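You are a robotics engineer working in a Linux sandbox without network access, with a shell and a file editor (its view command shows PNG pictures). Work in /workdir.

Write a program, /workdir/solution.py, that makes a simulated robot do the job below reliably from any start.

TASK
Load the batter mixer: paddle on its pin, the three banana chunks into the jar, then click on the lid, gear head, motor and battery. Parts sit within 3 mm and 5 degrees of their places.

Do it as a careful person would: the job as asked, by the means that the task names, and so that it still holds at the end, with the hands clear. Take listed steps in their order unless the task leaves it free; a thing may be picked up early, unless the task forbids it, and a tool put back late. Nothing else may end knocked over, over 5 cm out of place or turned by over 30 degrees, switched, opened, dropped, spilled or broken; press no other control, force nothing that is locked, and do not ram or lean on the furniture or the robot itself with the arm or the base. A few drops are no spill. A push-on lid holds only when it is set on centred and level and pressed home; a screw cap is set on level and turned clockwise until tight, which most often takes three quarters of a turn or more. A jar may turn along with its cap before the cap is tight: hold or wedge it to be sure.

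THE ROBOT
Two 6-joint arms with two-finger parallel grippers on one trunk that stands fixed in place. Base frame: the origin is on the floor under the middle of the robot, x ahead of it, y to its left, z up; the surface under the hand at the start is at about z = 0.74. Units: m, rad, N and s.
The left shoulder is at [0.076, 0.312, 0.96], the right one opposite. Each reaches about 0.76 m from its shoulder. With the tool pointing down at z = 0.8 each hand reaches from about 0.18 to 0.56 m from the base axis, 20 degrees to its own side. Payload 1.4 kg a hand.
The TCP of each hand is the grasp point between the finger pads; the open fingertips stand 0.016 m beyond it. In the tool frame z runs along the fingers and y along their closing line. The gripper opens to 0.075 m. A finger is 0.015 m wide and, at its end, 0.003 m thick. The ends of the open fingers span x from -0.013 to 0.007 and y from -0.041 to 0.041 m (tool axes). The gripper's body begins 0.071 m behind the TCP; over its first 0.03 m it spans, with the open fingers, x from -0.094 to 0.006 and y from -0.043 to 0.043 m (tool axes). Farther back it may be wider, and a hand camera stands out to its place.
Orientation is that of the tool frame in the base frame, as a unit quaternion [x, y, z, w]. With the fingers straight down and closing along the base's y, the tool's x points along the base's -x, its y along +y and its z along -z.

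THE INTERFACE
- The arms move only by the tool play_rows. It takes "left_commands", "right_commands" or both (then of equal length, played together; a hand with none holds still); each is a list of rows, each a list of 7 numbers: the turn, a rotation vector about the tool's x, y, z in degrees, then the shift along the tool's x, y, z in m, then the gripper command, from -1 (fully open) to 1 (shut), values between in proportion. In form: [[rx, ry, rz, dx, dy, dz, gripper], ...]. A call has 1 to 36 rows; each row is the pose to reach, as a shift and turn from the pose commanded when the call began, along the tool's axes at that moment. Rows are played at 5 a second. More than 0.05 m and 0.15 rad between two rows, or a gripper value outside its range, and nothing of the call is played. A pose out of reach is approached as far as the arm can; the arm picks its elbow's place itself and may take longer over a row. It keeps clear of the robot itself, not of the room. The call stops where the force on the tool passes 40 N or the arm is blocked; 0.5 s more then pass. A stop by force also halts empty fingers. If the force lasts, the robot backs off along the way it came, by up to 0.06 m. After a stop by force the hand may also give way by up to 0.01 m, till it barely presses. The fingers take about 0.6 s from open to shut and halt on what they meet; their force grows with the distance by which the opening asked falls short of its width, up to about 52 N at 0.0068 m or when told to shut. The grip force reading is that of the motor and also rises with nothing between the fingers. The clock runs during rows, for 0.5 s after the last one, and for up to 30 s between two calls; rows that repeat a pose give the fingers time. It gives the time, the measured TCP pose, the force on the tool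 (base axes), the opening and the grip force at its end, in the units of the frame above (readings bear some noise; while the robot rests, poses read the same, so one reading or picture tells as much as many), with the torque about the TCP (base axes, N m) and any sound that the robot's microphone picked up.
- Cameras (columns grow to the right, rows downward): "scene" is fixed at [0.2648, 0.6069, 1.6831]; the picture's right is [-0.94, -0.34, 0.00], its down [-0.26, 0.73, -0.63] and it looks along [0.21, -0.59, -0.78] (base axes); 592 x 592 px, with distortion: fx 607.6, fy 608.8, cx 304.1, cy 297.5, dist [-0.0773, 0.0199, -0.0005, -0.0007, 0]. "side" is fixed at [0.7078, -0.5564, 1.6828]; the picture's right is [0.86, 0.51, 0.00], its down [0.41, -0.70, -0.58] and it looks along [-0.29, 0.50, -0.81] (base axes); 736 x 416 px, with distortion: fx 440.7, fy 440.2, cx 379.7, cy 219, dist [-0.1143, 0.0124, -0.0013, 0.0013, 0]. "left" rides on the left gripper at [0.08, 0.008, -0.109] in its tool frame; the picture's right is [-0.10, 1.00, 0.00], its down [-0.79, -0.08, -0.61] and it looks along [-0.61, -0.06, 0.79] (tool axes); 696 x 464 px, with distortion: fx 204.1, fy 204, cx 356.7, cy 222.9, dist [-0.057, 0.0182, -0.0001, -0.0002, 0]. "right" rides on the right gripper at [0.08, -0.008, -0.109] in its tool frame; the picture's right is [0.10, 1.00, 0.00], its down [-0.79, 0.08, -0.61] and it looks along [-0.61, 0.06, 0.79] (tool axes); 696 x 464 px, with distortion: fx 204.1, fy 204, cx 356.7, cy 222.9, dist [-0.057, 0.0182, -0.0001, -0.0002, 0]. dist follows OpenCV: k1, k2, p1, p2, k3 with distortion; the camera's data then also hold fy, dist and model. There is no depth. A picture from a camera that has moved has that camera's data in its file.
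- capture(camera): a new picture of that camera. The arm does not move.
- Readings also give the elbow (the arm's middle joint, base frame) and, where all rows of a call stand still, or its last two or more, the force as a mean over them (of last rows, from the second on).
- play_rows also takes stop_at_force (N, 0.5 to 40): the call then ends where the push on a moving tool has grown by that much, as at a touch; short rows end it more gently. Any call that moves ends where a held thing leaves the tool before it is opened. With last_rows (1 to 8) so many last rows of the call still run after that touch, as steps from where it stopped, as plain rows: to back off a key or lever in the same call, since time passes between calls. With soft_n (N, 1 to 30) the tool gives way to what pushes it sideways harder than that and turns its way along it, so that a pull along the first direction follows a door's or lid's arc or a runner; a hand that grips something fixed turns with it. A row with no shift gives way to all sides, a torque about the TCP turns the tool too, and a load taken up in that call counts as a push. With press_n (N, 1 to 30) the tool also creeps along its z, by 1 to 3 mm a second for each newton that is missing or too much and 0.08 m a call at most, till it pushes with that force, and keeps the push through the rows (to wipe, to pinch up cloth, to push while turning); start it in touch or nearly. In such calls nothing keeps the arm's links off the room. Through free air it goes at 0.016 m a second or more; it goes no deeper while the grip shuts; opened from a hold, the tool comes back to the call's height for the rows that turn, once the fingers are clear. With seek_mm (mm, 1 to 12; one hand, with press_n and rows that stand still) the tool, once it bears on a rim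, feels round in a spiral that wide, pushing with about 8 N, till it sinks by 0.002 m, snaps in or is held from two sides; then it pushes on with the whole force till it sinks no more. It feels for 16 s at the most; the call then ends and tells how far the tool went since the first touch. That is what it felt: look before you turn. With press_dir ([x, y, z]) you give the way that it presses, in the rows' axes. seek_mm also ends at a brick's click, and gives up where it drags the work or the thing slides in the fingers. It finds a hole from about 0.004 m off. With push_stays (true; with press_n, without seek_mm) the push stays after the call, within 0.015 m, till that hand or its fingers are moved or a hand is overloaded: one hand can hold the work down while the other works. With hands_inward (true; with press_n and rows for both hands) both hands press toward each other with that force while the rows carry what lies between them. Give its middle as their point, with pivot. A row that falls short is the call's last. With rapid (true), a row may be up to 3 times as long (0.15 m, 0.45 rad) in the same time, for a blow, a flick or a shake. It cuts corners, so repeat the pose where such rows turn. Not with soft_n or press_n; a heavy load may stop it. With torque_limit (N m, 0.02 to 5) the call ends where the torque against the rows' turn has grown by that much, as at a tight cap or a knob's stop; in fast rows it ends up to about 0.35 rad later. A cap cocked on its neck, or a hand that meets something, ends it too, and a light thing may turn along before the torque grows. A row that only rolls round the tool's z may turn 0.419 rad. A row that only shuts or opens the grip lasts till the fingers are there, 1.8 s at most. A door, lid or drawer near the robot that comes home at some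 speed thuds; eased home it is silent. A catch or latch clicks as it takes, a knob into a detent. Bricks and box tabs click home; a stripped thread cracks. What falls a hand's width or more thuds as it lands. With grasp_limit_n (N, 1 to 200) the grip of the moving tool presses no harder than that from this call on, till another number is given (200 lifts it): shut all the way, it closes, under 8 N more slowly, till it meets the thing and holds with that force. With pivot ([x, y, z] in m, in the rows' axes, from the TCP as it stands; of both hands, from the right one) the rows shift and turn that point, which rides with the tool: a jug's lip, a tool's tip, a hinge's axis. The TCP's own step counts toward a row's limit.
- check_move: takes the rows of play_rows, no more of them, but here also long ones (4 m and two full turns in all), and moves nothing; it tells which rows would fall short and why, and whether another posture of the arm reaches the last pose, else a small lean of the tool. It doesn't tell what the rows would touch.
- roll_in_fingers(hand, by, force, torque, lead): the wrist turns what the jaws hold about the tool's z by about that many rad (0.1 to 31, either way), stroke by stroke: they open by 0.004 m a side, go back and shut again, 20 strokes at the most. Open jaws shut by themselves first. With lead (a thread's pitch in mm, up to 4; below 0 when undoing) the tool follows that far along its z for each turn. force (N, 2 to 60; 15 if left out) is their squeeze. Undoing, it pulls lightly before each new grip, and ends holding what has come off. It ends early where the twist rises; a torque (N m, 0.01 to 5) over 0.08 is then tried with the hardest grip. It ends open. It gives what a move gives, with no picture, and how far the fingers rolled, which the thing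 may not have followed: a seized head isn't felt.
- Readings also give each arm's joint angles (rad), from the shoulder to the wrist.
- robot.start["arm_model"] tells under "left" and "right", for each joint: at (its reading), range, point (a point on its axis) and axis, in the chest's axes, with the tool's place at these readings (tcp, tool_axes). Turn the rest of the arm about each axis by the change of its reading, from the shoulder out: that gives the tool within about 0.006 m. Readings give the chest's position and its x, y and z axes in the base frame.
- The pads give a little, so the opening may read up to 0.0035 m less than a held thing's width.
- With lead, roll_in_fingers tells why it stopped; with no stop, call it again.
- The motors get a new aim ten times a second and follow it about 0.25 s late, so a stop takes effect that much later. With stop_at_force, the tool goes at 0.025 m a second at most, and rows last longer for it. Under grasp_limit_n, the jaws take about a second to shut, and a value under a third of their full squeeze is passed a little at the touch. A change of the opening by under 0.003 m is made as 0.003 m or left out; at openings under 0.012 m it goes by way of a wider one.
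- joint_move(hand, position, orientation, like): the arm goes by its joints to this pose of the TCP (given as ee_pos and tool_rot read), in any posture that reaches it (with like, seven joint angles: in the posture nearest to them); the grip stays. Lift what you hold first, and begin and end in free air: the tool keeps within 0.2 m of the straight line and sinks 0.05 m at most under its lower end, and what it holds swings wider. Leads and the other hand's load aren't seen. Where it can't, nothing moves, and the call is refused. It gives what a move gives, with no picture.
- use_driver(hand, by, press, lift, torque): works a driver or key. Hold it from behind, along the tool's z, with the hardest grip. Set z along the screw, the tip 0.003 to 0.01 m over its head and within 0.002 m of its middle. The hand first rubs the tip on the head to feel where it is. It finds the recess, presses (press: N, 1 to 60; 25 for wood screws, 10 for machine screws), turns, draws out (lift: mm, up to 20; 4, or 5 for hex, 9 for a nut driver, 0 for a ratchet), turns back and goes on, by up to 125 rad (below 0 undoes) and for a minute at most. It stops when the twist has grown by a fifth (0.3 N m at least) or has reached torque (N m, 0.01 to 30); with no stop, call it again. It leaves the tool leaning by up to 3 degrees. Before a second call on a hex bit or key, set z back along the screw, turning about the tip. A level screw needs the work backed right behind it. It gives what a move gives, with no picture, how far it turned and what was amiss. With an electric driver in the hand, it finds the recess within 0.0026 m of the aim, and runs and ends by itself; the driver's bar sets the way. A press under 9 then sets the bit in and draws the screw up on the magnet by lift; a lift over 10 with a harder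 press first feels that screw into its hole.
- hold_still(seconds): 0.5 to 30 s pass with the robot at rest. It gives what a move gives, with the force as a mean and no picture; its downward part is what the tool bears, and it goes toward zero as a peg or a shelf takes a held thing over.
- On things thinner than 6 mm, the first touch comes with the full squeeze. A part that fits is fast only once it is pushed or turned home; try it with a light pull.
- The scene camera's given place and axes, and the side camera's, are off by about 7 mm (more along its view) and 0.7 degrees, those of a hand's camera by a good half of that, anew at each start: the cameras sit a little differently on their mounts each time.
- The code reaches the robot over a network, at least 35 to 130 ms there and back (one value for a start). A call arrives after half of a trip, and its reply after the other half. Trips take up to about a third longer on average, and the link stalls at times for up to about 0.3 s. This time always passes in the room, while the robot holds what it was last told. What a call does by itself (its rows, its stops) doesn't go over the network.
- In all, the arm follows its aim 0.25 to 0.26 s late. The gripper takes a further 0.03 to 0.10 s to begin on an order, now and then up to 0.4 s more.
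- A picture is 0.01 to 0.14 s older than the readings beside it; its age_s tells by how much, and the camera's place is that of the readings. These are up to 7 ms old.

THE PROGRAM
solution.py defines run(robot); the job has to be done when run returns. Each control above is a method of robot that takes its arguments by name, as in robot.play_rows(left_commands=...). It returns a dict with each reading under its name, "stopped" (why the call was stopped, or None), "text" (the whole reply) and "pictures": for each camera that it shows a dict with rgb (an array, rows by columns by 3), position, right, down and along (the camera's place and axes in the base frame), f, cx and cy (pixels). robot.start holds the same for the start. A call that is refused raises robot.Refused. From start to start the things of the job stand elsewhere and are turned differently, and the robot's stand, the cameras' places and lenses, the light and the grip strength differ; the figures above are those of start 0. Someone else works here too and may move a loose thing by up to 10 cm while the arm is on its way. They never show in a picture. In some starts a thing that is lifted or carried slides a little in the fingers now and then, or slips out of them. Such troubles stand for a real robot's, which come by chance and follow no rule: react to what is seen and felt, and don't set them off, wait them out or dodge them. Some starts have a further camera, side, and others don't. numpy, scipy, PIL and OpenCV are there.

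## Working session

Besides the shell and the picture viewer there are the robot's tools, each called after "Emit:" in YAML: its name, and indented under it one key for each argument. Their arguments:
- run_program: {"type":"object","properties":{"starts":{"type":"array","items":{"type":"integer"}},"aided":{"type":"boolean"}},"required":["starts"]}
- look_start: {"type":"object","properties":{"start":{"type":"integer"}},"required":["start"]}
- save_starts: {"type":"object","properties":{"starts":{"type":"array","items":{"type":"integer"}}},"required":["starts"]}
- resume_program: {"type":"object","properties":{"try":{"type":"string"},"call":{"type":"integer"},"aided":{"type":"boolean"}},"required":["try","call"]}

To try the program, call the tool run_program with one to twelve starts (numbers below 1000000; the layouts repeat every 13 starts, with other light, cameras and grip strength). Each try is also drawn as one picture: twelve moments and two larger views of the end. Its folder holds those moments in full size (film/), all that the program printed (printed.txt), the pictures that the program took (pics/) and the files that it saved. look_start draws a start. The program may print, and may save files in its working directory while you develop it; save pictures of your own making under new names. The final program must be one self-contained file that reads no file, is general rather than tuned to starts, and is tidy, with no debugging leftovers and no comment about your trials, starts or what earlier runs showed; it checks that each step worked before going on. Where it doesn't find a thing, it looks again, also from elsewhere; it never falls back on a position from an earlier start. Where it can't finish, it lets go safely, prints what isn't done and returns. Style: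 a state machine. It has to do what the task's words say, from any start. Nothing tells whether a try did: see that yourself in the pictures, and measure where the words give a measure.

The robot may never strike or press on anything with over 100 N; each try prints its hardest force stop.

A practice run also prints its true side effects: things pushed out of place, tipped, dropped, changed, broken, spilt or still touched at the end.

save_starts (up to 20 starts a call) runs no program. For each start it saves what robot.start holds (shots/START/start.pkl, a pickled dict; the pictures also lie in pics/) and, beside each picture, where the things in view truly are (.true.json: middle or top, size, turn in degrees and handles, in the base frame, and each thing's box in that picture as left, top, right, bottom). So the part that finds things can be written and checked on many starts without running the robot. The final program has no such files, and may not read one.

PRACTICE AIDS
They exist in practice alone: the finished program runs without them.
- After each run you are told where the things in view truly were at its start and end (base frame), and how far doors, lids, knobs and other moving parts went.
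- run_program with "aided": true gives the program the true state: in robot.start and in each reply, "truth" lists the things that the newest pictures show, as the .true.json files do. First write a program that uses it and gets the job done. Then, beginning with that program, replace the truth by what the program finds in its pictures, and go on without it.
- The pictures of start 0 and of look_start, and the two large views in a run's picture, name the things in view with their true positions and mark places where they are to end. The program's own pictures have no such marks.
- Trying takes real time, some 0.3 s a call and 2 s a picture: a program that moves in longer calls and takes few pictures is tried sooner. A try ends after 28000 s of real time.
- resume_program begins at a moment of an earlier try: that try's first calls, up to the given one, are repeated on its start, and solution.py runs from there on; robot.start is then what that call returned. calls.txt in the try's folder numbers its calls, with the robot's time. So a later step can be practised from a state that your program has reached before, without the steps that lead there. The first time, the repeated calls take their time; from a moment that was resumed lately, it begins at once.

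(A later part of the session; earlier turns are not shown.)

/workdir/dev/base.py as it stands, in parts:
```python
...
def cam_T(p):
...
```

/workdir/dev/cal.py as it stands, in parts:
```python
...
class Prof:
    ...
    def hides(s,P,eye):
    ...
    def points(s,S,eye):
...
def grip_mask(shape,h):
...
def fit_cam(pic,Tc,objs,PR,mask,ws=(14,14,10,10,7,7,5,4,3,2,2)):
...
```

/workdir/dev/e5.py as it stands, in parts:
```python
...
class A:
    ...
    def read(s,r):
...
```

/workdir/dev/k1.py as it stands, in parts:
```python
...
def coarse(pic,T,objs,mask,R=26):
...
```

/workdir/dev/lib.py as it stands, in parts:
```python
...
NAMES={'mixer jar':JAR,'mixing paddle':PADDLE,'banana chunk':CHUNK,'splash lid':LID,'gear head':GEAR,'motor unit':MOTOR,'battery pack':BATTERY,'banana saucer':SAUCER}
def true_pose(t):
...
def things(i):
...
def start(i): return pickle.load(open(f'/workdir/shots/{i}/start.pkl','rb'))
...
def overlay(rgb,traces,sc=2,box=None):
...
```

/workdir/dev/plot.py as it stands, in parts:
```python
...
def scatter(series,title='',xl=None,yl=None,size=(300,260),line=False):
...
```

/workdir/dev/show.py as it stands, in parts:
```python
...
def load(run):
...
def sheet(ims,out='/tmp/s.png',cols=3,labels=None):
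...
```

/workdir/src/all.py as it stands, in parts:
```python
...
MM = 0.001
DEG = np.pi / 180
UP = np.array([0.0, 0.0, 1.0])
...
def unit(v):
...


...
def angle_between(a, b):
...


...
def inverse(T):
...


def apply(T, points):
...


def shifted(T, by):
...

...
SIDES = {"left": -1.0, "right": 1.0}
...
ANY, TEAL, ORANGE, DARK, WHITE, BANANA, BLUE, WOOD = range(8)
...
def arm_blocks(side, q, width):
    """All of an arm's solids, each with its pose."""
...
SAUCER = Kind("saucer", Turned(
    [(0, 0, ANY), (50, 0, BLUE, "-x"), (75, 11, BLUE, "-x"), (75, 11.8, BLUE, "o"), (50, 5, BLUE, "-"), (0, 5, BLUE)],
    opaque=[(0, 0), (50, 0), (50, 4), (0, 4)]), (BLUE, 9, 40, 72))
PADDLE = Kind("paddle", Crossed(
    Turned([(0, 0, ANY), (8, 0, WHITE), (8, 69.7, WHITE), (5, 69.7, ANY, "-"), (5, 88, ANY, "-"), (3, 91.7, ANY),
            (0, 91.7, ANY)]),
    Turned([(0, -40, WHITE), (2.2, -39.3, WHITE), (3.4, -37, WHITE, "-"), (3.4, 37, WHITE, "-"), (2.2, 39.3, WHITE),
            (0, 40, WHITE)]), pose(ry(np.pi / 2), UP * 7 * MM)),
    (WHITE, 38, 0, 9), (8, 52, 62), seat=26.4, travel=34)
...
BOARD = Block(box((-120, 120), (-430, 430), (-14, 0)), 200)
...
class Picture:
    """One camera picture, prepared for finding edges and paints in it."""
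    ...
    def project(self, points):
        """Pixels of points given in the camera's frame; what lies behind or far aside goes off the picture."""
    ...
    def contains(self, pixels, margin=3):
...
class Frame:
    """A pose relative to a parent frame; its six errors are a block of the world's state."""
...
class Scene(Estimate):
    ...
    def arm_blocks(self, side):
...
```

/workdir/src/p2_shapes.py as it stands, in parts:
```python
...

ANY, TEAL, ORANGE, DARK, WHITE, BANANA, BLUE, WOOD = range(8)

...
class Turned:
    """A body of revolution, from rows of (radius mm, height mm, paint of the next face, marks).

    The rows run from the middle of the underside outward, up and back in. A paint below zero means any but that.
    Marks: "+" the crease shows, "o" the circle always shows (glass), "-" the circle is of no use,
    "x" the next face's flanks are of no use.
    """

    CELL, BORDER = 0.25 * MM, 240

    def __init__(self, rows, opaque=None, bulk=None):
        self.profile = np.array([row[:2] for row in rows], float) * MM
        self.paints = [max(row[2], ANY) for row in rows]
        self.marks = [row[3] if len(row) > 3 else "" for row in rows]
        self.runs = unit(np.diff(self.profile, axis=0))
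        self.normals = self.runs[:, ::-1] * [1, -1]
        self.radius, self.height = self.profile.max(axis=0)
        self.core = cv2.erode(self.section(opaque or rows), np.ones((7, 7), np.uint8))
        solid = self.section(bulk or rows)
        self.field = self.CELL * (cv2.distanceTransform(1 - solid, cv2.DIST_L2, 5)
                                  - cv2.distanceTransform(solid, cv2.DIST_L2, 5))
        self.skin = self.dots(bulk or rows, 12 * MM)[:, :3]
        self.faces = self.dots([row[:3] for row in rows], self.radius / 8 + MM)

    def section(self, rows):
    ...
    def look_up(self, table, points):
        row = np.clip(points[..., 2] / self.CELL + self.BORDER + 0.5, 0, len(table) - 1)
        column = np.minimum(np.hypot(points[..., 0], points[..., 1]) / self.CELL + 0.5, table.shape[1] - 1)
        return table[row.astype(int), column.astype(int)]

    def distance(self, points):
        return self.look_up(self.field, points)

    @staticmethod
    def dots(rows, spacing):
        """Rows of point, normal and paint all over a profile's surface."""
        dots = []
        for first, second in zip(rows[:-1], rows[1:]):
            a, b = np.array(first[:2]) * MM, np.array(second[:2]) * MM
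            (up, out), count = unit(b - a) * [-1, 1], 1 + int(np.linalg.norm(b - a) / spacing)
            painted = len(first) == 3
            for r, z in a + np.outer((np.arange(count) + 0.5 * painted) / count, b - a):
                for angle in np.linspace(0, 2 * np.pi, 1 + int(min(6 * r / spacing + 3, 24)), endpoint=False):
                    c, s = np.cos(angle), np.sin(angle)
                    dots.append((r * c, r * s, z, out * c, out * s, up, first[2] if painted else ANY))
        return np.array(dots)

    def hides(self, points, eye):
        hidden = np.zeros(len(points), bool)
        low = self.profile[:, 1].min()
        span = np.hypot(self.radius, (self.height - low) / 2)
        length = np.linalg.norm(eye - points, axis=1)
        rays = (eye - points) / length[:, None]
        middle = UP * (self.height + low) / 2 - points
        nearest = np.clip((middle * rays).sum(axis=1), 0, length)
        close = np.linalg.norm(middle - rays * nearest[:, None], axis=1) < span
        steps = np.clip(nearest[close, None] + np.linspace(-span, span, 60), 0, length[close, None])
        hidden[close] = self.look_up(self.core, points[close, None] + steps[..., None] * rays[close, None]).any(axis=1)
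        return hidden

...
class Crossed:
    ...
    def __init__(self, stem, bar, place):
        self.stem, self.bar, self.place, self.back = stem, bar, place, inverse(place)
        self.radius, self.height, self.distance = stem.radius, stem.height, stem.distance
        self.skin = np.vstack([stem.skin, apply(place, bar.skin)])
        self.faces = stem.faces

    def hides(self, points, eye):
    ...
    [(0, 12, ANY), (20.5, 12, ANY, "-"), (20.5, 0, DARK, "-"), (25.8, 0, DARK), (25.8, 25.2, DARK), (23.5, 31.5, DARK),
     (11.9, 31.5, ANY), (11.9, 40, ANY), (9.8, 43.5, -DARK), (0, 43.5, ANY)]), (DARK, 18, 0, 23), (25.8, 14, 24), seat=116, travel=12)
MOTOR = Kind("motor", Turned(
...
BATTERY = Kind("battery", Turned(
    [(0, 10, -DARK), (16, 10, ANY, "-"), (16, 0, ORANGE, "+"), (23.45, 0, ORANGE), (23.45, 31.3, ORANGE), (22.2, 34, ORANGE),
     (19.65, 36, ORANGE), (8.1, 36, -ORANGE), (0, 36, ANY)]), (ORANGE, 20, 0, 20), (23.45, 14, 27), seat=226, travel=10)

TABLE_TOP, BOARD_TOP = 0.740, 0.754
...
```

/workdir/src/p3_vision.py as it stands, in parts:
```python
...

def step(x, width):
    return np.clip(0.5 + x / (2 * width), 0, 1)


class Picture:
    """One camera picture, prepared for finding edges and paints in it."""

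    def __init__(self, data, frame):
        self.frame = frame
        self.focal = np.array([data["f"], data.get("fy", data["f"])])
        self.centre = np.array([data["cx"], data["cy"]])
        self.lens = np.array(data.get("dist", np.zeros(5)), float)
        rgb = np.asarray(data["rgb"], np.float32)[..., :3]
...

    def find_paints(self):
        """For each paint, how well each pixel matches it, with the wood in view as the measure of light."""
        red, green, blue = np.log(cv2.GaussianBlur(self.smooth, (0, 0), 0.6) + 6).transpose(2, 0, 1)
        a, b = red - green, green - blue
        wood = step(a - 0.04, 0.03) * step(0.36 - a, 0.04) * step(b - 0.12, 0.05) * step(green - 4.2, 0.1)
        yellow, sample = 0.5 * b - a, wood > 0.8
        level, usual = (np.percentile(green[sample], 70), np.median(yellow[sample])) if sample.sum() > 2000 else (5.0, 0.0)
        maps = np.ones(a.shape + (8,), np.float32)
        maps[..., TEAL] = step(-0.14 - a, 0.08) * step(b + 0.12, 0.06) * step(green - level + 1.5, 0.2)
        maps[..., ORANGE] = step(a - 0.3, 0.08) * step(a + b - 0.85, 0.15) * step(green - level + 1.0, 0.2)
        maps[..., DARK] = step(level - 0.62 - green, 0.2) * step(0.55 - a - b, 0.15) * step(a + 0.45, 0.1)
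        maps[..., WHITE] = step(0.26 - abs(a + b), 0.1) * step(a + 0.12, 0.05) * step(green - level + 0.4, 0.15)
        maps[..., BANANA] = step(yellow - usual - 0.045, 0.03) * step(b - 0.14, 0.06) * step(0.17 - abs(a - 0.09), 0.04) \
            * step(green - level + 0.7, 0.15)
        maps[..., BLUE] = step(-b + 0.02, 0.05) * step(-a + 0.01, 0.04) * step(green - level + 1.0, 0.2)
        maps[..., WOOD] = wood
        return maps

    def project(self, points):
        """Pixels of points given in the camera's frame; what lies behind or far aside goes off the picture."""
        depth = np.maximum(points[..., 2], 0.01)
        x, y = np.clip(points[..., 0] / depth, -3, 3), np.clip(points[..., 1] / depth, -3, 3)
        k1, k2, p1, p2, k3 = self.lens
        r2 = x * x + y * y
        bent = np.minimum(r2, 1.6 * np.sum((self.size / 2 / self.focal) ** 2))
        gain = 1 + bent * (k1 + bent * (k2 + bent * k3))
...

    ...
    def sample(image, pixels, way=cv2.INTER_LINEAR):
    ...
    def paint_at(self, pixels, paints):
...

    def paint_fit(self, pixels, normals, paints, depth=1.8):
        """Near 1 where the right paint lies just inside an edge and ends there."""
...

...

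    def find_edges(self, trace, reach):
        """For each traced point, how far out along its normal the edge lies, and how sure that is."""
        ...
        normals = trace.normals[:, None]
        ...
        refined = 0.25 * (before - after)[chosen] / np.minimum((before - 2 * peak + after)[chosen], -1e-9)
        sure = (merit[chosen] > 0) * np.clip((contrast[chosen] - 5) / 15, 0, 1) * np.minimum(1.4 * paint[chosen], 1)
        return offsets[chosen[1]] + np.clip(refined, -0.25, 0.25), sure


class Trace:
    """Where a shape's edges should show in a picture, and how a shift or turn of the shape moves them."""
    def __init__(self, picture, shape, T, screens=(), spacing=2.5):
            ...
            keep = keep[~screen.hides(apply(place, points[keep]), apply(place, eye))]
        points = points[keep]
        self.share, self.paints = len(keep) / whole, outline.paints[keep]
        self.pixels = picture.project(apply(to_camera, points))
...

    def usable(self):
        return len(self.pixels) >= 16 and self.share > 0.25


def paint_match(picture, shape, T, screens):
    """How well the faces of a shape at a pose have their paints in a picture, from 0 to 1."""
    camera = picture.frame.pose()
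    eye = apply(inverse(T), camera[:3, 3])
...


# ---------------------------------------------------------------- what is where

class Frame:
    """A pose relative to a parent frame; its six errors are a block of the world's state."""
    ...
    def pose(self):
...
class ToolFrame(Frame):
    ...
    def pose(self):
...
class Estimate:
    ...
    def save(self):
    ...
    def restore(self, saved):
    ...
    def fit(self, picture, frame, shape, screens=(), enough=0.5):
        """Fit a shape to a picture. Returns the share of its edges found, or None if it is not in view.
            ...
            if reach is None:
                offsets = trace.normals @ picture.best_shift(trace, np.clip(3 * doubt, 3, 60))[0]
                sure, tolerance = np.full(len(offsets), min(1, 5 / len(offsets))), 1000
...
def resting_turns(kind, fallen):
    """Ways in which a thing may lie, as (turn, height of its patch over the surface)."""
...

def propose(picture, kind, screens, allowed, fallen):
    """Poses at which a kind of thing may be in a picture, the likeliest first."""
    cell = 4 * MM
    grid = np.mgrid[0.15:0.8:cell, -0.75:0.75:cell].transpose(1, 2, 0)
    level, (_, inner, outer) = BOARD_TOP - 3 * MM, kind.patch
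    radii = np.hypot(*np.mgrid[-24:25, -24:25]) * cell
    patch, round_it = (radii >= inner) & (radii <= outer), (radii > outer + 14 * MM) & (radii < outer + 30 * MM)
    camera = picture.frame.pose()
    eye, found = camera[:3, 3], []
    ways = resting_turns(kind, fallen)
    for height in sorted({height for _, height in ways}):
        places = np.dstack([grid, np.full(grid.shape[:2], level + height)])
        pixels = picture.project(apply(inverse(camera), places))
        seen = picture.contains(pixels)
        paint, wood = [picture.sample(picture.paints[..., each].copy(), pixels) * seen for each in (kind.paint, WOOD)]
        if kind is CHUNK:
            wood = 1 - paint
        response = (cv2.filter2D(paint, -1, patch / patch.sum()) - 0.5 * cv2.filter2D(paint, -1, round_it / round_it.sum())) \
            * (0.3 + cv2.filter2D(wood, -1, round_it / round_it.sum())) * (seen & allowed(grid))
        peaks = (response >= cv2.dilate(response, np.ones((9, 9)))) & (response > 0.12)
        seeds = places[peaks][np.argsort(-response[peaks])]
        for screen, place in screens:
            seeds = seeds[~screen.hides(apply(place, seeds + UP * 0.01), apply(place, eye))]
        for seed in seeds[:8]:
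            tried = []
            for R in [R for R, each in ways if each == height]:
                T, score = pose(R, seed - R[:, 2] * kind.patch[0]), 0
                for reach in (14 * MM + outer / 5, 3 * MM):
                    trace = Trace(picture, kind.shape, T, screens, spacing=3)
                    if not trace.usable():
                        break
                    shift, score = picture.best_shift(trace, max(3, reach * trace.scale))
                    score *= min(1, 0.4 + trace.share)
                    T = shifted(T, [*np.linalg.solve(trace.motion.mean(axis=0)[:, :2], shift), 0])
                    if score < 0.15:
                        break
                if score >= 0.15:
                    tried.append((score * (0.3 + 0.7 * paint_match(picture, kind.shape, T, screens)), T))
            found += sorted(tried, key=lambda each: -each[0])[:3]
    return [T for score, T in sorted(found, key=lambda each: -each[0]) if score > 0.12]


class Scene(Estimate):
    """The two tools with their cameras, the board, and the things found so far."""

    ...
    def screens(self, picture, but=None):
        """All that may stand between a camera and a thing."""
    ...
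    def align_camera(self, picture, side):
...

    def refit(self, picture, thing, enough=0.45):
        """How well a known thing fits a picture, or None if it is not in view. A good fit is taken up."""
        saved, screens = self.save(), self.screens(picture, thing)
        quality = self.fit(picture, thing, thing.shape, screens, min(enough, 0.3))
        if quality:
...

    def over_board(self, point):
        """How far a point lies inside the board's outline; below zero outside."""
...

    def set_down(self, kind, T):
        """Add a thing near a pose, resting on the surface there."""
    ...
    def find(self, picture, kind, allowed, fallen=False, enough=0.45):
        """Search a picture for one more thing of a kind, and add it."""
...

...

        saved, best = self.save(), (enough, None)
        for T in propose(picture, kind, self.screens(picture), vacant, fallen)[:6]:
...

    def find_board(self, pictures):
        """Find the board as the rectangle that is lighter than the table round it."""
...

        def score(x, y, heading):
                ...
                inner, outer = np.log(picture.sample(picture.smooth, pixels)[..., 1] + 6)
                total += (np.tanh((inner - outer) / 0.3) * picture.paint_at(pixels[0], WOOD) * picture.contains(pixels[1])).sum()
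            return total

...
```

View /tmp/s.png

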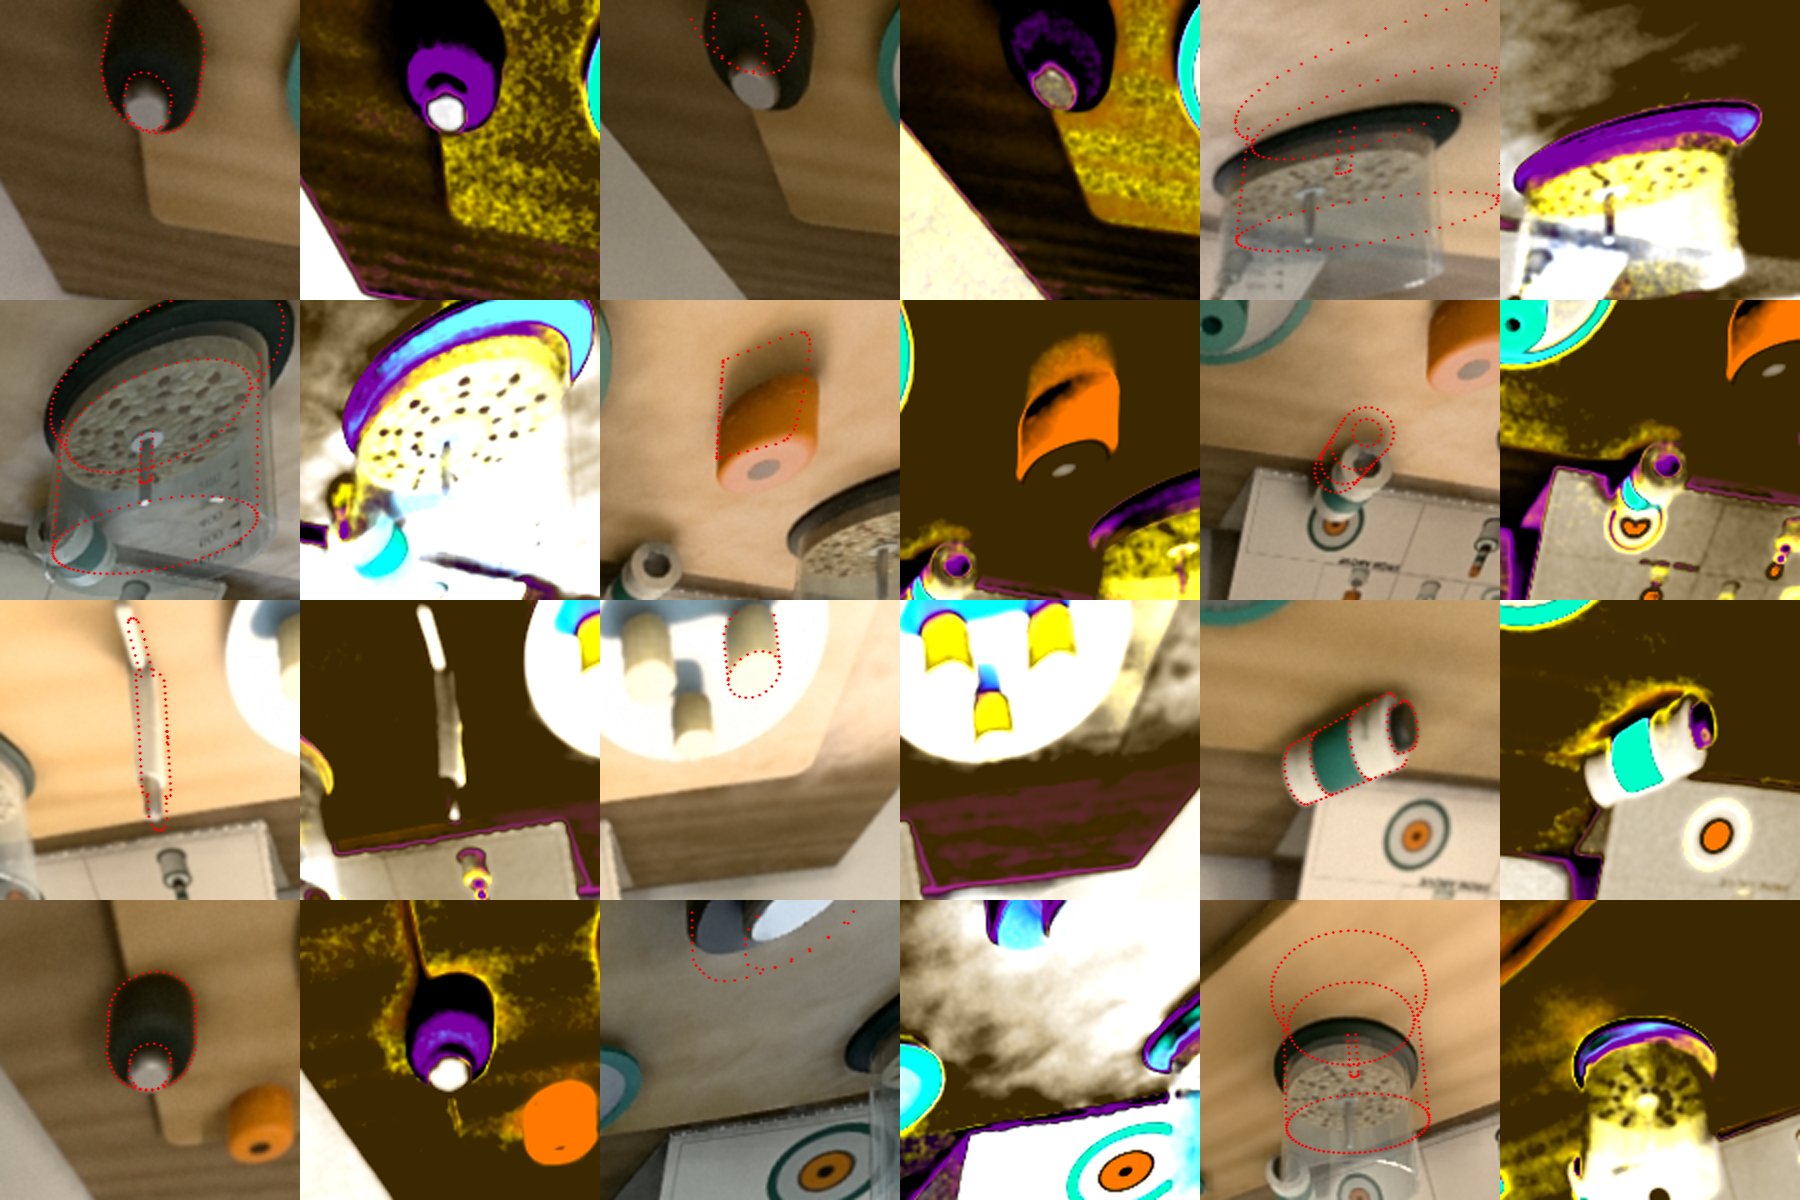

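```bash
cd /workdir/dev; cat > d1.py <<'E'
# dataset: pictures with true camera poses and true thing poses
import pickle,glob,numpy as np
import cal,k1,base
from multiprocessing import Pool
HEAD={0:9,1:46,2:127,3:-85,4:46,5:145,6:9,7:130,8:57,9:27,10:-164,12:-44}
def objs(i):
    o=[]
    for t in k1.things(i%13)+k1.things(i%13+13):
        if t['name'] not in k1.PR or any(n==t['name'] and np.linalg.norm(T[:3,3]-cal.true_pose(t)[:3,3])<.005 for n,T in o) : continue
        if t['name']=='motor unit':
            if i%13 not in HEAD or any(n=='motor unit' for n,T in o): continue
            t=dict(t,yaw=HEAD[i%13])
        elif t['tilt']: continue
        o.append((t['name'],cal.true_pose(t)))
    return o
def job(a):
    i,c,pic,q=a;o=objs(i);mask=cal.grip_mask(pic['rgb'].shape,c) if c in base.BASE else None
    try:
        T=k1.coarse(pic,base.cam_T(pic),o,mask,R=34);T,e=cal.fit_cam(pic,T,o,k1.PR,mask,ws=(9,7,5,4,3,2,2))
    except Exception: return None
    return dict(i=i,c=c,pic=pic,q=q,T=T,e=e,objs=o)
Q=lambda r:{h:np.array(r[h+'_joint angles'])[[0,1,3,4,5,6]] for h in base.BASE}
if __name__=='__main__':
    J=[]
    for f in sorted(glob.glob('/workdir/runs/010_*/sv.pkl')):
        i=int(f.split('start')[1].split('/')[0]);J+=[(i,e[0],e[3],Q(e[2])) for e in pickle.load(open(f,'rb'))]
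    for i in sorted(map(int,__import__('os').listdir('/workdir/shots'))):
        s=pickle.load(open(f'/workdir/shots/{i}/start.pkl','rb'));J+=[(i,c,p,Q(s)) for c,p in s['pictures'].items()]
    with Pool(2) as p: D=[d for d in p.map(job,J) if d]
    print(len(D),np.round(np.percentile([d['e'] for d in D],[10,25,50,75,90]),2))
    pickle.dump([d for d in D if d['e']<.36],open('d1.pkl','wb'));print(sum(d['e']<.36 for d in D))
E
export OMP_NUM_THREADS=1 OPENBLAS_NUM_THREADS=1; time python3 d1.py; cat > d2.py <<'E'
from lib import *
from plot import scatter
D=pickle.load(open('d1.pkl','rb'));out=[];rng=np.random.default_rng(0)
for n,d in enumerate(D):
    p=Picture(d['pic'],Frame(None,d['T']));L=np.log(cv2.GaussianBlur(p.smooth,(0,0),.6)+6);eye=d['T'][:3,3]
    th=[(NAMES[a],T) for a,T in d['objs']];sc=[(k.shape,inverse(T)) for k,T in th if k is not SAUCER]
    for h in SIDES: sc+=[(b,inverse(T)) for b,T in arm_blocks(h,d['q'][h],.075)[:6 if h==d['c'] else None]]
    def take(P,lab,me=None):
        for s,pl in sc:
            if s is me: continue
            P=P[~(s.hides(apply(pl,P),apply(pl,eye),.004 if d['c'] in SIDES else .03) if isinstance(s,Block) else s.hides(apply(pl,P),apply(pl,eye)))]
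        u=p.project(apply(inverse(d['T']),P));u=np.round(u[p.contains(u)]).astype(int)
        u=u[rng.permutation(len(u))[:60]]
        out.extend((n,lab,x,y) for x,y in u)
    for k,T in th:
        f=k.shape.faces;e=apply(inverse(T),eye);f=f[((unit(e-f[:,:3])*f[:,3:6]).sum(1)>.4)&(f[:,6]>0)];f=f[~k.shape.hides(f[:,:3],e)]
        if k is SAUCER: f=f[np.hypot(f[:,0],f[:,1])<.068]
        for c in set(f[:,6]): take(apply(T,f[f[:,6]==c,:3]),int(c),k.shape)
    pad=[T for k,T in th if k is PADDLE][0][:3,3];P=np.c_[rng.uniform(-.05,.11,300)+pad[0],rng.uniform(-.55,.17,300)+pad[1],np.full(300,.754)]
    P=P[[all(np.linalg.norm(x[:2]-apply(T,UP*k.shape.height/2)[:2])>k.shape.radius+.03 for k,T in th) for x in P]];take(P,WOOD)
    take(np.c_[rng.uniform(.26,.37,100),rng.uniform(-.4,.3,100),np.full(100,.74)],8)
out=np.array(out);pickle.dump(out,open('d2.pkl','wb'));print(np.bincount(out[:,1]))
E
python3 d2.py; cat > d3.py <<'E'
from lib import *
from plot import scatter
D=pickle.load(open('d1.pkl','rb'));o=pickle.load(open('d2.pkl','rb'));F=np.zeros((len(o),6))
for n,d in enumerate(D):
    L=np.log(cv2.GaussianBlur(d['pic']['rgb'].astype(np.float32),(0,0),.9)+6);a,b,l=L[...,0]-L[...,1],L[...,1]-L[...,2],L[...,1]
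    w=(a>.06)&(a<.34)&(b>.16)&(l>4.1);ref=np.array([np.median(a[w]),np.median(b[w]),np.percentile(l[w],70)])
    m=o[:,0]==n;X=np.dstack([a,b,l])[o[m,3],o[m,2]];F[m]=np.c_[X,X-ref]
pickle.dump(F,open('d3.pkl','wb'));ims=[];N='ANY TEAL ORANGE DARK WHITE BANANA BLUE BOARD TABLE'.split()
def dens(x,y,xl,yl,t):
    im=scatter([(x[:1],y[:1])],t,xl,yl,(235,235));H=np.histogram2d(y,x,(199,193),(yl,xl))[0][::-1];H=cv2.GaussianBlur(H,(0,0),.7)
    v=np.clip(np.log1p(H*4)/np.log1p(H.max()*4),0,1)[...,None];im[18:217,34:227]=(im[18:217,34:227]*(1-v)).astype(np.uint8);return im
for X,Y,xl,yl,t in((F[:,0],F[:,1],(-.9,.9),(-.5,1.5),'a,b'),(F[:,0]+F[:,1],F[:,5],(-.9,1.7),(-2.2,1),'a+b,dl'),(F[:,3]-.5*F[:,4],F[:,1],(-.3,.3),(-.3,1),'da-.5db,b')):
    ims+=[dens(X[o[:,1]==c],Y[o[:,1]==c],xl,yl,N[c]+' '+t) for c in range(1,9)]
sheet(ims,cols=8)
E
python3 d3.py
```

```text
204 [0.15 0.17 0.19 0.22 0.34]
185
[    0 13045  6359 14802 15381 22667  6439  9722  7275]
real	0m42.064s
user	1m15.060s
sys	0m5.947s
```

View /tmp/s.png

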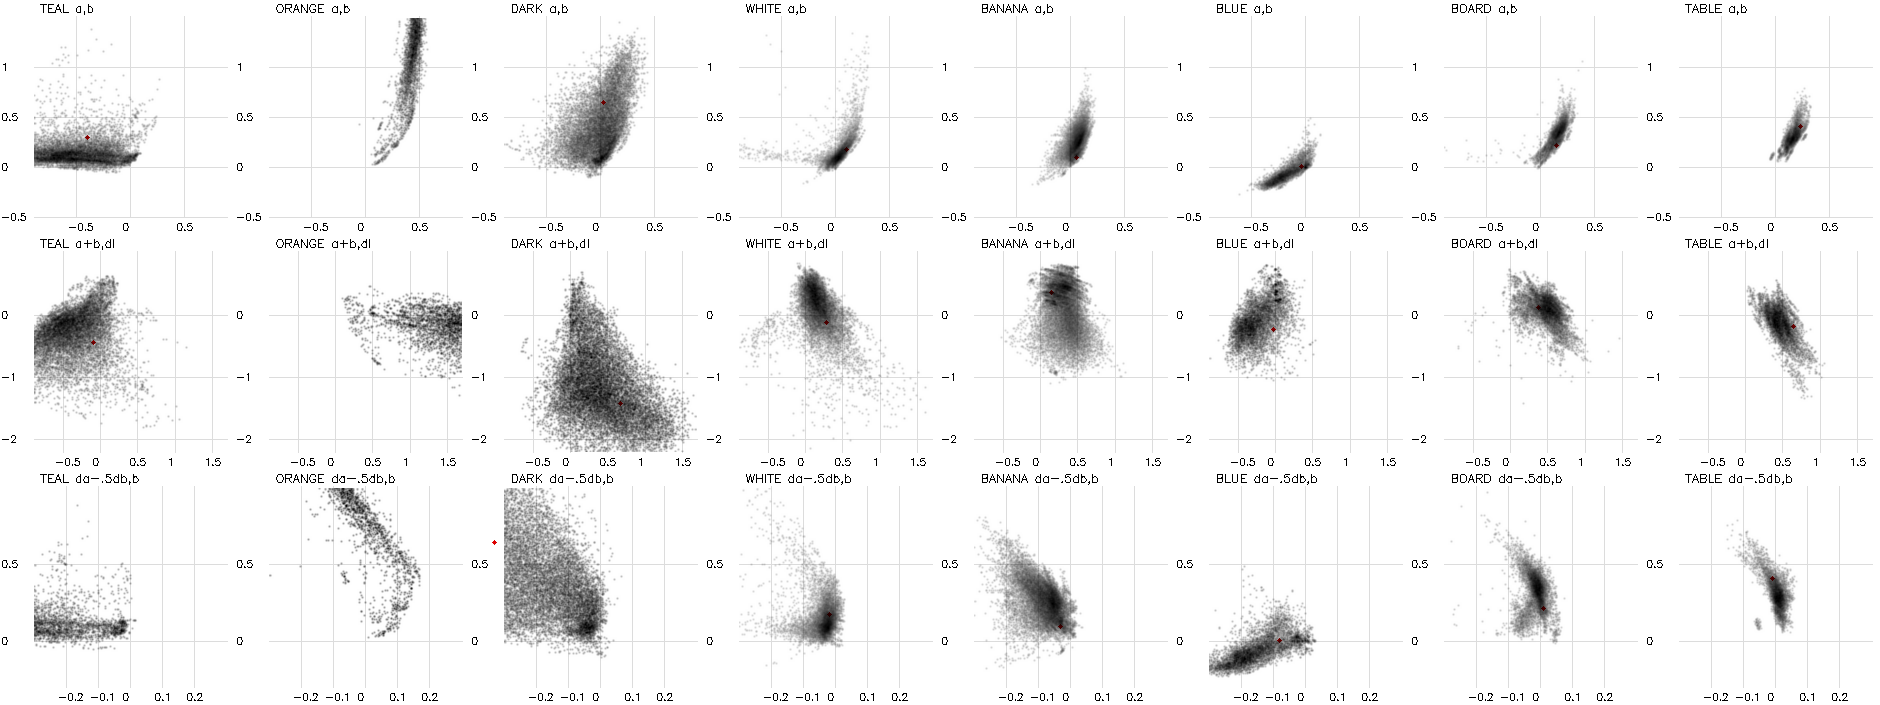

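```bash
cd /workdir/src && python3 - <<'E'
import re
s=open('p2_shapes.py').read()
s=s.replace(" A paint below zero means any but that.","").replace("[max(row[2], ANY) for row in rows]","[row[2] for row in rows]")
s=s.replace('''        self.skin = self.dots(bulk or rows, 12 * MM)[:, :3]
        self.faces = self.dots([row[:3] for row in rows], self.radius / 8 + MM)
''','''        self.skin = self.dots(np.array([row[:2] for row in bulk or rows]) * MM)
''')
a=s.index('    @staticmethod\n    def dots');b=s.index('    def hides(self, points, eye):')
s=s[:a]+'''    @staticmethod
    def dots(profile):
        """Points all over a profile's surface."""
        rings = np.vstack([np.linspace(a, b, 1 + int(np.linalg.norm(b - a) / 0.012), endpoint=False)
                           for a, b in zip(profile[:-1], profile[1:])])
        return np.array([(r * np.cos(angle), r * np.sin(angle), z) for r, z in rings
                         for angle in np.linspace(0, 2 * np.pi, int(min(4 + r / MM * 0.7, 24)), endpoint=False)])

'''+s[b:]
s=s.replace("        self.faces = stem.faces\n","")
s=s.replace("-TEAL","ANY").replace("(9.8, 43.5, -DARK)","(9.8, 43.5, ANY)").replace("(8.1, 36, -ORANGE)","(8.1, 36, ANY)").replace("(0, 10, -DARK)","(0, 10, ANY)")
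s=s.replace("ANY, TEAL, ORANGE, DARK, WHITE, BANANA, BLUE, WOOD = range(8)","ANY, TEAL, ORANGE, DARK, WHITE, BANANA, BLUE = range(7)")
open('p2_shapes.py','w').write(s)

s=open('p3_vision.py').read()
s=s.replace('''def step(x, width):
    return np.clip(0.5 + x / (2 * width), 0, 1)


''','')
a=s.index('    def find_paints');b=s.index('    def project(')
s=s[:a]+'''    def find_paints(self):
        """For each paint a measure that is about 0 on the wood in view and 1 or more on that paint."""
        red, green, blue = np.log(cv2.GaussianBlur(self.smooth, (0, 0), 0.6) + 6).transpose(2, 0, 1)
        a, b = red - green, green - blue
        wood = (a > 0.06) & (a < 0.34) & (b > 0.16) & (green > 4.1)
        if wood.sum() < 2000:
            wood = green > 0
        bright = green - np.percentile(green[wood], 70)
        ruddy, tint = a - 0.3 * np.clip(b, 0, 1), a + b + 0.45 * bright
        ruddy, tint = ruddy - np.median(ruddy[wood]), tint - np.median(tint[wood])
        maps = np.ones(a.shape + (7,), np.float32)
        maps[..., TEAL] = np.minimum((0.08 - a) / 0.22, (b + 0.1) / 0.08)
        maps[..., ORANGE] = np.minimum(ruddy / 0.09, (bright + 1.6) / 0.4)
        maps[..., DARK] = (-0.3 - bright) / 0.55
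        maps[..., WHITE] = np.minimum(np.minimum(-tint / 0.18, (a + 0.22) / 0.12), (bright + 1.1) / 0.4)
        maps[..., BANANA] = np.minimum(np.minimum(-ruddy / 0.05, (a + 0.14) / 0.1), np.minimum(b - 0.04, (bright + 1.2) / 4) / 0.1)
        maps[..., BLUE] = np.minimum((0.16 - b) / 0.16, (bright + 1.3) / 0.4)
        return np.clip(maps, -0.5, 1.8)

'''+s[b:]
a=s.index('    def paint_fit');b=s.index('    def find_edges(')
s=s[:a]+'''    def paint_fit(self, pixels, normals, paints):
        """Near 1 where the right paint lies just inside an edge and ends there."""
        inside, outside = self.paint_at(pixels - 2 * normals, paints), self.paint_at(pixels + 2 * normals, paints)
        return np.where(paints == ANY, 0.8, np.clip(0.5 + 1.5 * (inside - outside), 0, 1) * np.clip(0.45 + inside, 0.1, 1))

    def match(self, places, normals, paints):
        """For each row of places that an outline's points may have, how well the picture agrees."""
        facing = np.column_stack([normals[:, 0] ** 2 - normals[:, 1] ** 2, 2 * normals[:, 0] * normals[:, 1]])
        edge = np.maximum((self.sample(self.grain, places) * facing).sum(axis=2), -0.2)
        return (edge * (0.1 + self.paint_fit(places, normals, paints)) * self.contains(places)).mean(axis=1)

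    def best_shift(self, trace, reach):
        """The shift in pixels that best lays a traced outline on the picture."""
        pick, best = trace.few(120), np.zeros(2)
        for span, stride in ((reach, max(1.5, reach / 20)), (2, 1)):
            shifts = best + square(span, stride)
            scores = self.match(trace.pixels[pick] + shifts[:, None], trace.normals[pick], trace.paints[pick])
            best = shifts[np.argmax(scores * (1 - 0.15 * ((shifts / max(reach, 4)) ** 2).sum(axis=1)))]
        return best

'''+s[b:]
s=s.replace('''class Picture:''','''def square(span, stride):
    """Offsets on a square grid."""
    count = int(span / stride)
    return np.mgrid[-count:count + 1, -count:count + 1].reshape(2, -1).T * stride


class Picture:''')
s=s.replace("picture.best_shift(trace, np.clip(3 * doubt, 3, 60))[0]","picture.best_shift(trace, np.clip(3 * doubt, 3, 60))")
s=s.replace("np.clip((contrast[chosen] - 5) / 15, 0, 1) * np.minimum(1.4 * paint[chosen], 1)","np.clip((contrast[chosen] - 5) / 12, 0, 1) * np.minimum(1.25 * paint[chosen], 1)")
s=s.replace("        points = points[keep]\n","        points = self.points = points[keep]\n")
s=s.replace('''    def usable(self):''','''    def few(self, count):
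        return np.linspace(0, len(self.pixels) - 1, min(len(self.pixels), count)).astype(int)

    def usable(self):''')
a=s.index('\n\ndef paint_match');b=s.index('\n\n# ---------------------------------------------------------------- what is where')
s=s[:a]+s[b:]
a=s.index('def propose');b=s.index('class Scene')
s=s[:a]+'''def propose(picture, kind, screens, allowed, fallen):
    """Poses at which a kind of thing may be in a picture, the likeliest first."""
    cell = 4 * MM
    grid = np.mgrid[0.15:0.8:cell, -0.75:0.75:cell].transpose(1, 2, 0)
    level, (_, inner, outer) = BOARD_TOP - 3 * MM, kind.patch
    radii = np.hypot(*np.mgrid[-24:25, -24:25]) * cell
    patch, round_it = (radii >= inner) & (radii <= outer), (radii > outer + 14 * MM) & (radii < outer + 30 * MM)
    kernel = patch / patch.sum() - round_it / round_it.sum()
    paint = np.clip(picture.paints[..., kind.paint], 0, 1.4)
    to_camera, eye = inverse(picture.frame.pose()), picture.frame.pose()[:3, 3]
    ways, found = resting_turns(kind, fallen), []

    def slide(T):
        score = 0
        for span, coarse in ((24 * MM + outer / 2, 2.4), (6 * MM, 1.2)):
            trace = Trace(picture, kind.shape, T, screens, spacing=3)
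            if len(trace.pixels) < 12:
                return 0, T
            pick = trace.few(70)
            shifts = np.pad(square(span, max(coarse / trace.scale, span / 18)), ((0, 0), (0, 1)))
            places = picture.project(apply(to_camera, trace.points[pick] + shifts[:, None]))
            scores = picture.match(places, trace.normals[pick], trace.paints[pick])
            T, score = shifted(T, shifts[np.argmax(scores)]), scores.max()
            if score < 0.2:
                break
        return (score - 0.2) * np.sqrt(len(trace.pixels)), T

    for height in sorted({height for _, height in ways}):
        places = np.dstack([grid, np.full(grid.shape[:2], level + height)])
        pixels = picture.project(apply(to_camera, places))
        response = cv2.filter2D(picture.sample(paint, pixels), -1, kernel) * (picture.contains(pixels) & allowed(grid))
        peaks = (response >= cv2.dilate(response, np.ones((11, 11)))) & (response > 0.08)
        seeds = places[peaks][np.argsort(-response[peaks])]
        for screen, place in screens:
            seeds = seeds[~screen.hides(apply(place, seeds + UP * 0.01), apply(place, eye))]
        turns = [R for R, each in ways if each == height]
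        for seed in seeds[:4 if kind.paint in (TEAL, ORANGE) else 12]:
            tried = [slide(pose(R, seed - R[:, 2] * kind.patch[0])) for R in turns]
            found += sorted(tried, key=lambda each: -each[0])[:4]
    found = [T for score, T in sorted(found, key=lambda each: -each[0]) if score > 0 and allowed(T[:2, 3])]
    return [T for i, T in enumerate(found) if not any(abs((T - other) * [0.02, 0.02, 0.02, 1]).max() < 0.003 for other in found[:i])]


'''+s[b:]
a=s.index('    def refit(');b=s.index('    def over_board')
s=s[:a]+'''    def refit(self, picture, thing, enough=0.45):
        return self.fit(picture, thing, thing.shape, self.screens(picture, thing), enough)

'''+s[b:]
a=s.index('        saved, best = self.save(), (enough, None)');b=s.index('    def find_board')
s=s[:a]+'''        saved, screens, fits = self.save(), self.screens(picture), []
        for T in propose(picture, kind, screens, vacant, fallen)[:8]:
            thing = self.set_down(kind, T)
            thing.quality = self.fit(picture, thing, kind.shape, screens, enough) or 0
            if thing.quality >= enough:
                evidence = (thing.quality - 0.3) * len(Trace(picture, kind.shape, thing.pose(), screens).pixels)
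                fits.append((evidence * (1.05 if T[2, 2] > 0.99 else 1), self.save()))
            self.restore(saved)
        if not fits:
            return None
        self.restore(max(fits, key=lambda each: each[0])[1])
        return self.frames[-1]

'''+s[b:]
s=s.replace("(np.tanh((inner - outer) / 0.3) * picture.paint_at(pixels[0], WOOD) * picture.contains(pixels[1])).sum()","(np.tanh((inner - outer) / 0.3) * (picture.paint_at(pixels[0], WHITE) < 0.6)\n                          * picture.contains(pixels).all(axis=0)).sum()")
open('p3_vision.py','w').write(s)
E
cd ../dev; cat > t6.py <<'E'
from lib import *
from multiprocessing import Pool
D=[d for d in pickle.load(open('d1.pkl','rb')) if d['c'] in SIDES]
def mk(d):
    S=Scene(d['q']);p=Picture(d['pic'],S.cameras[d['c']]);S.align_camera(p,d['c']);return S,p
def job(n):
    d=D[n];out=[];S,p=mk(d);pt=Picture(d['pic'],Frame(None,d['T']));sv=S.save()
    gs=[(b,inverse(d['T']@inverse(p.frame.pose())@T)) for b,T in S.arm_blocks(d['c'])[:6]]
    for k in KS:
        th=[T for a,T in d['objs'] if NAMES[a] is k]
        if not th: continue
        share=max(Trace(pt,k.shape,T,gs+[(NAMES[a].shape,inverse(U)) for a,U in d['objs'] if NAMES[a] not in(k,SAUCER)]).share for T in th)
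        dist=min(np.linalg.norm(T[:3,3]-d['T'][:3,3]) for T in th)
        t0=time.time();t=S.find(p,k,lambda g:g[...,0]>.24,enough=.25);r=None
        if t:
            rel=d['T']@inverse(p.frame.pose())@t.pose();T=min(th,key=lambda T:np.linalg.norm(T[:3,3]-rel[:3,3]))
            tr=Trace(p,k.shape,t.pose(),S.screens(p,t))
            r=(t.quality,np.linalg.norm(apply(rel,UP*.02)-apply(T,UP*.02))*1000,angle_between(rel[:3,2],T[:3,2])/DEG,tr)
        out.append((n,k.name,share,dist,r,time.time()-t0));S.restore(sv)
    return out
KS=list(NAMES.values())
if __name__=='__main__':
    cv2.setNumThreads(1)
    if len(sys.argv)>2: KS[:]=eval(sys.argv[2])
    with Pool(2) as p: out=sum(p.map(job,eval(sys.argv[1])),[])
    ims=[];lab=[]
    for k in KS:
        o=[x for x in out if x[1]==k.name];right=lambda x:x[4] and x[4][1]<35 and x[4][2]<20
        vis=[x for x in o if x[2]>.85 and x[3]<.42];bad=sorted([x for x in o if x[4] and not right(x)],key=lambda x:-x[4][0])
        miss=[x for x in vis if not right(x)]
        print(k.name,len(vis),'miss',len(miss),'true q',np.percentile([x[4][0] for x in vis if right(x)],[0,10,25,50,90]),'false',[(x[0],round(float(x[4][0]),2),int(x[4][1]),int(x[4][2]),len(x[4][3].pixels)) for x in bad[:4]],'t %.1f'%np.mean([x[5] for x in o]))
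        for x in (bad[:2]+miss[:2]+sorted([x for x in vis if right(x)],key=lambda x:x[4][0]))[:4]:
            d=D[x[0]]
            tr=x[4][3] if x in bad[:2] or right(x) else Trace(Picture(d['pic'],Frame(None,d['T'])),k.shape,[T for a,T in d['objs'] if NAMES[a] is k][0])
            if not len(tr.pixels): continue
            u=np.clip(tr.pixels.mean(0),60,[636,404]);ims.append(overlay(d['pic']['rgb'],[tr],2,(u[0]-60,u[1]-60,u[0]+60,u[1]+60)));lab.append(f"{x[0]} {k.name} {'false' if x in bad[:2] else 'low' if right(x) else 'miss'}")
    sheet(ims,cols=8,labels=lab)
E
export OMP_NUM_THREADS=1 OPENBLAS_NUM_THREADS=1; time python3 t6.py "range(0,len(D),2)"
```

```text
jar 8 miss 1 true q [0.48 0.5  0.56 0.64 0.66] false [(54, 0.43, 531, 7, 115), (58, 0.4, 224, 2, 84), (30, 0.38, 157, 9, 98), (26, 0.37, 309, 3, 188)] t 0.3
paddle 3 miss 1 true q [0.7  0.7  0.7  0.71 0.71] false [(88, 0.78, 35, 3, 61), (56, 0.67, 42, 2, 61), (58, 0.62, 58, 4, 63), (90, 0.51, 50, 1, 40)] t 0.6
banana chunk 4 miss 0 true q [0.76 0.77 0.78 0.8  0.82] false [(4, 0.73, 466, 4, 28), (12, 0.72, 215, 4, 34), (38, 0.7, 184, 3, 36), (2, 0.58, 236, 3, 34)] t 0.2
lid 4 miss 0 true q [0.78 0.78 0.79 0.8  0.84] false [(98, 0.61, 41, 0, 28), (88, 0.45, 217, 0, 153), (102, 0.43, 71, 2, 80), (94, 0.41, 249, 0, 96)] t 0.1
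gear head 9 miss 0 true q [0.69 0.71 0.77 0.79 0.87] false [(38, 0.78, 13, 49, 40), (78, 0.74, 35, 12, 28), (96, 0.71, 34, 36, 24), (18, 0.64, 132, 18, 32)] t 0.5
motor 8 miss 4 true q [0.6  0.62 0.65 0.7  0.76] false [(36, 0.73, 26, 97, 103), (92, 0.71, 48, 178, 73), (76, 0.7, 55, 178, 70), (52, 0.67, 47, 178, 96)] t 0.6
battery 14 miss 0 true q [0.73 0.78 0.83 0.87 0.94] false [(70, 0.76, 9, 26, 44), (86, 0.72, 17, 29, 32), (98, 0.65, 90, 19, 20), (38, 0.65, 38, 0, 29)] t 0.4
saucer 2 miss 0 true q [0.51 0.53 0.56 0.62 0.71] false [(114, 0.75, 619, 0, 40), (52, 0.72, 489, 8, 44), (8, 0.68, 268, 1, 22), (118, 0.64, 599, 1, 39)] t 0.1
real	1m30.736s
user	2m48.332s
sys	0m0.952s
```

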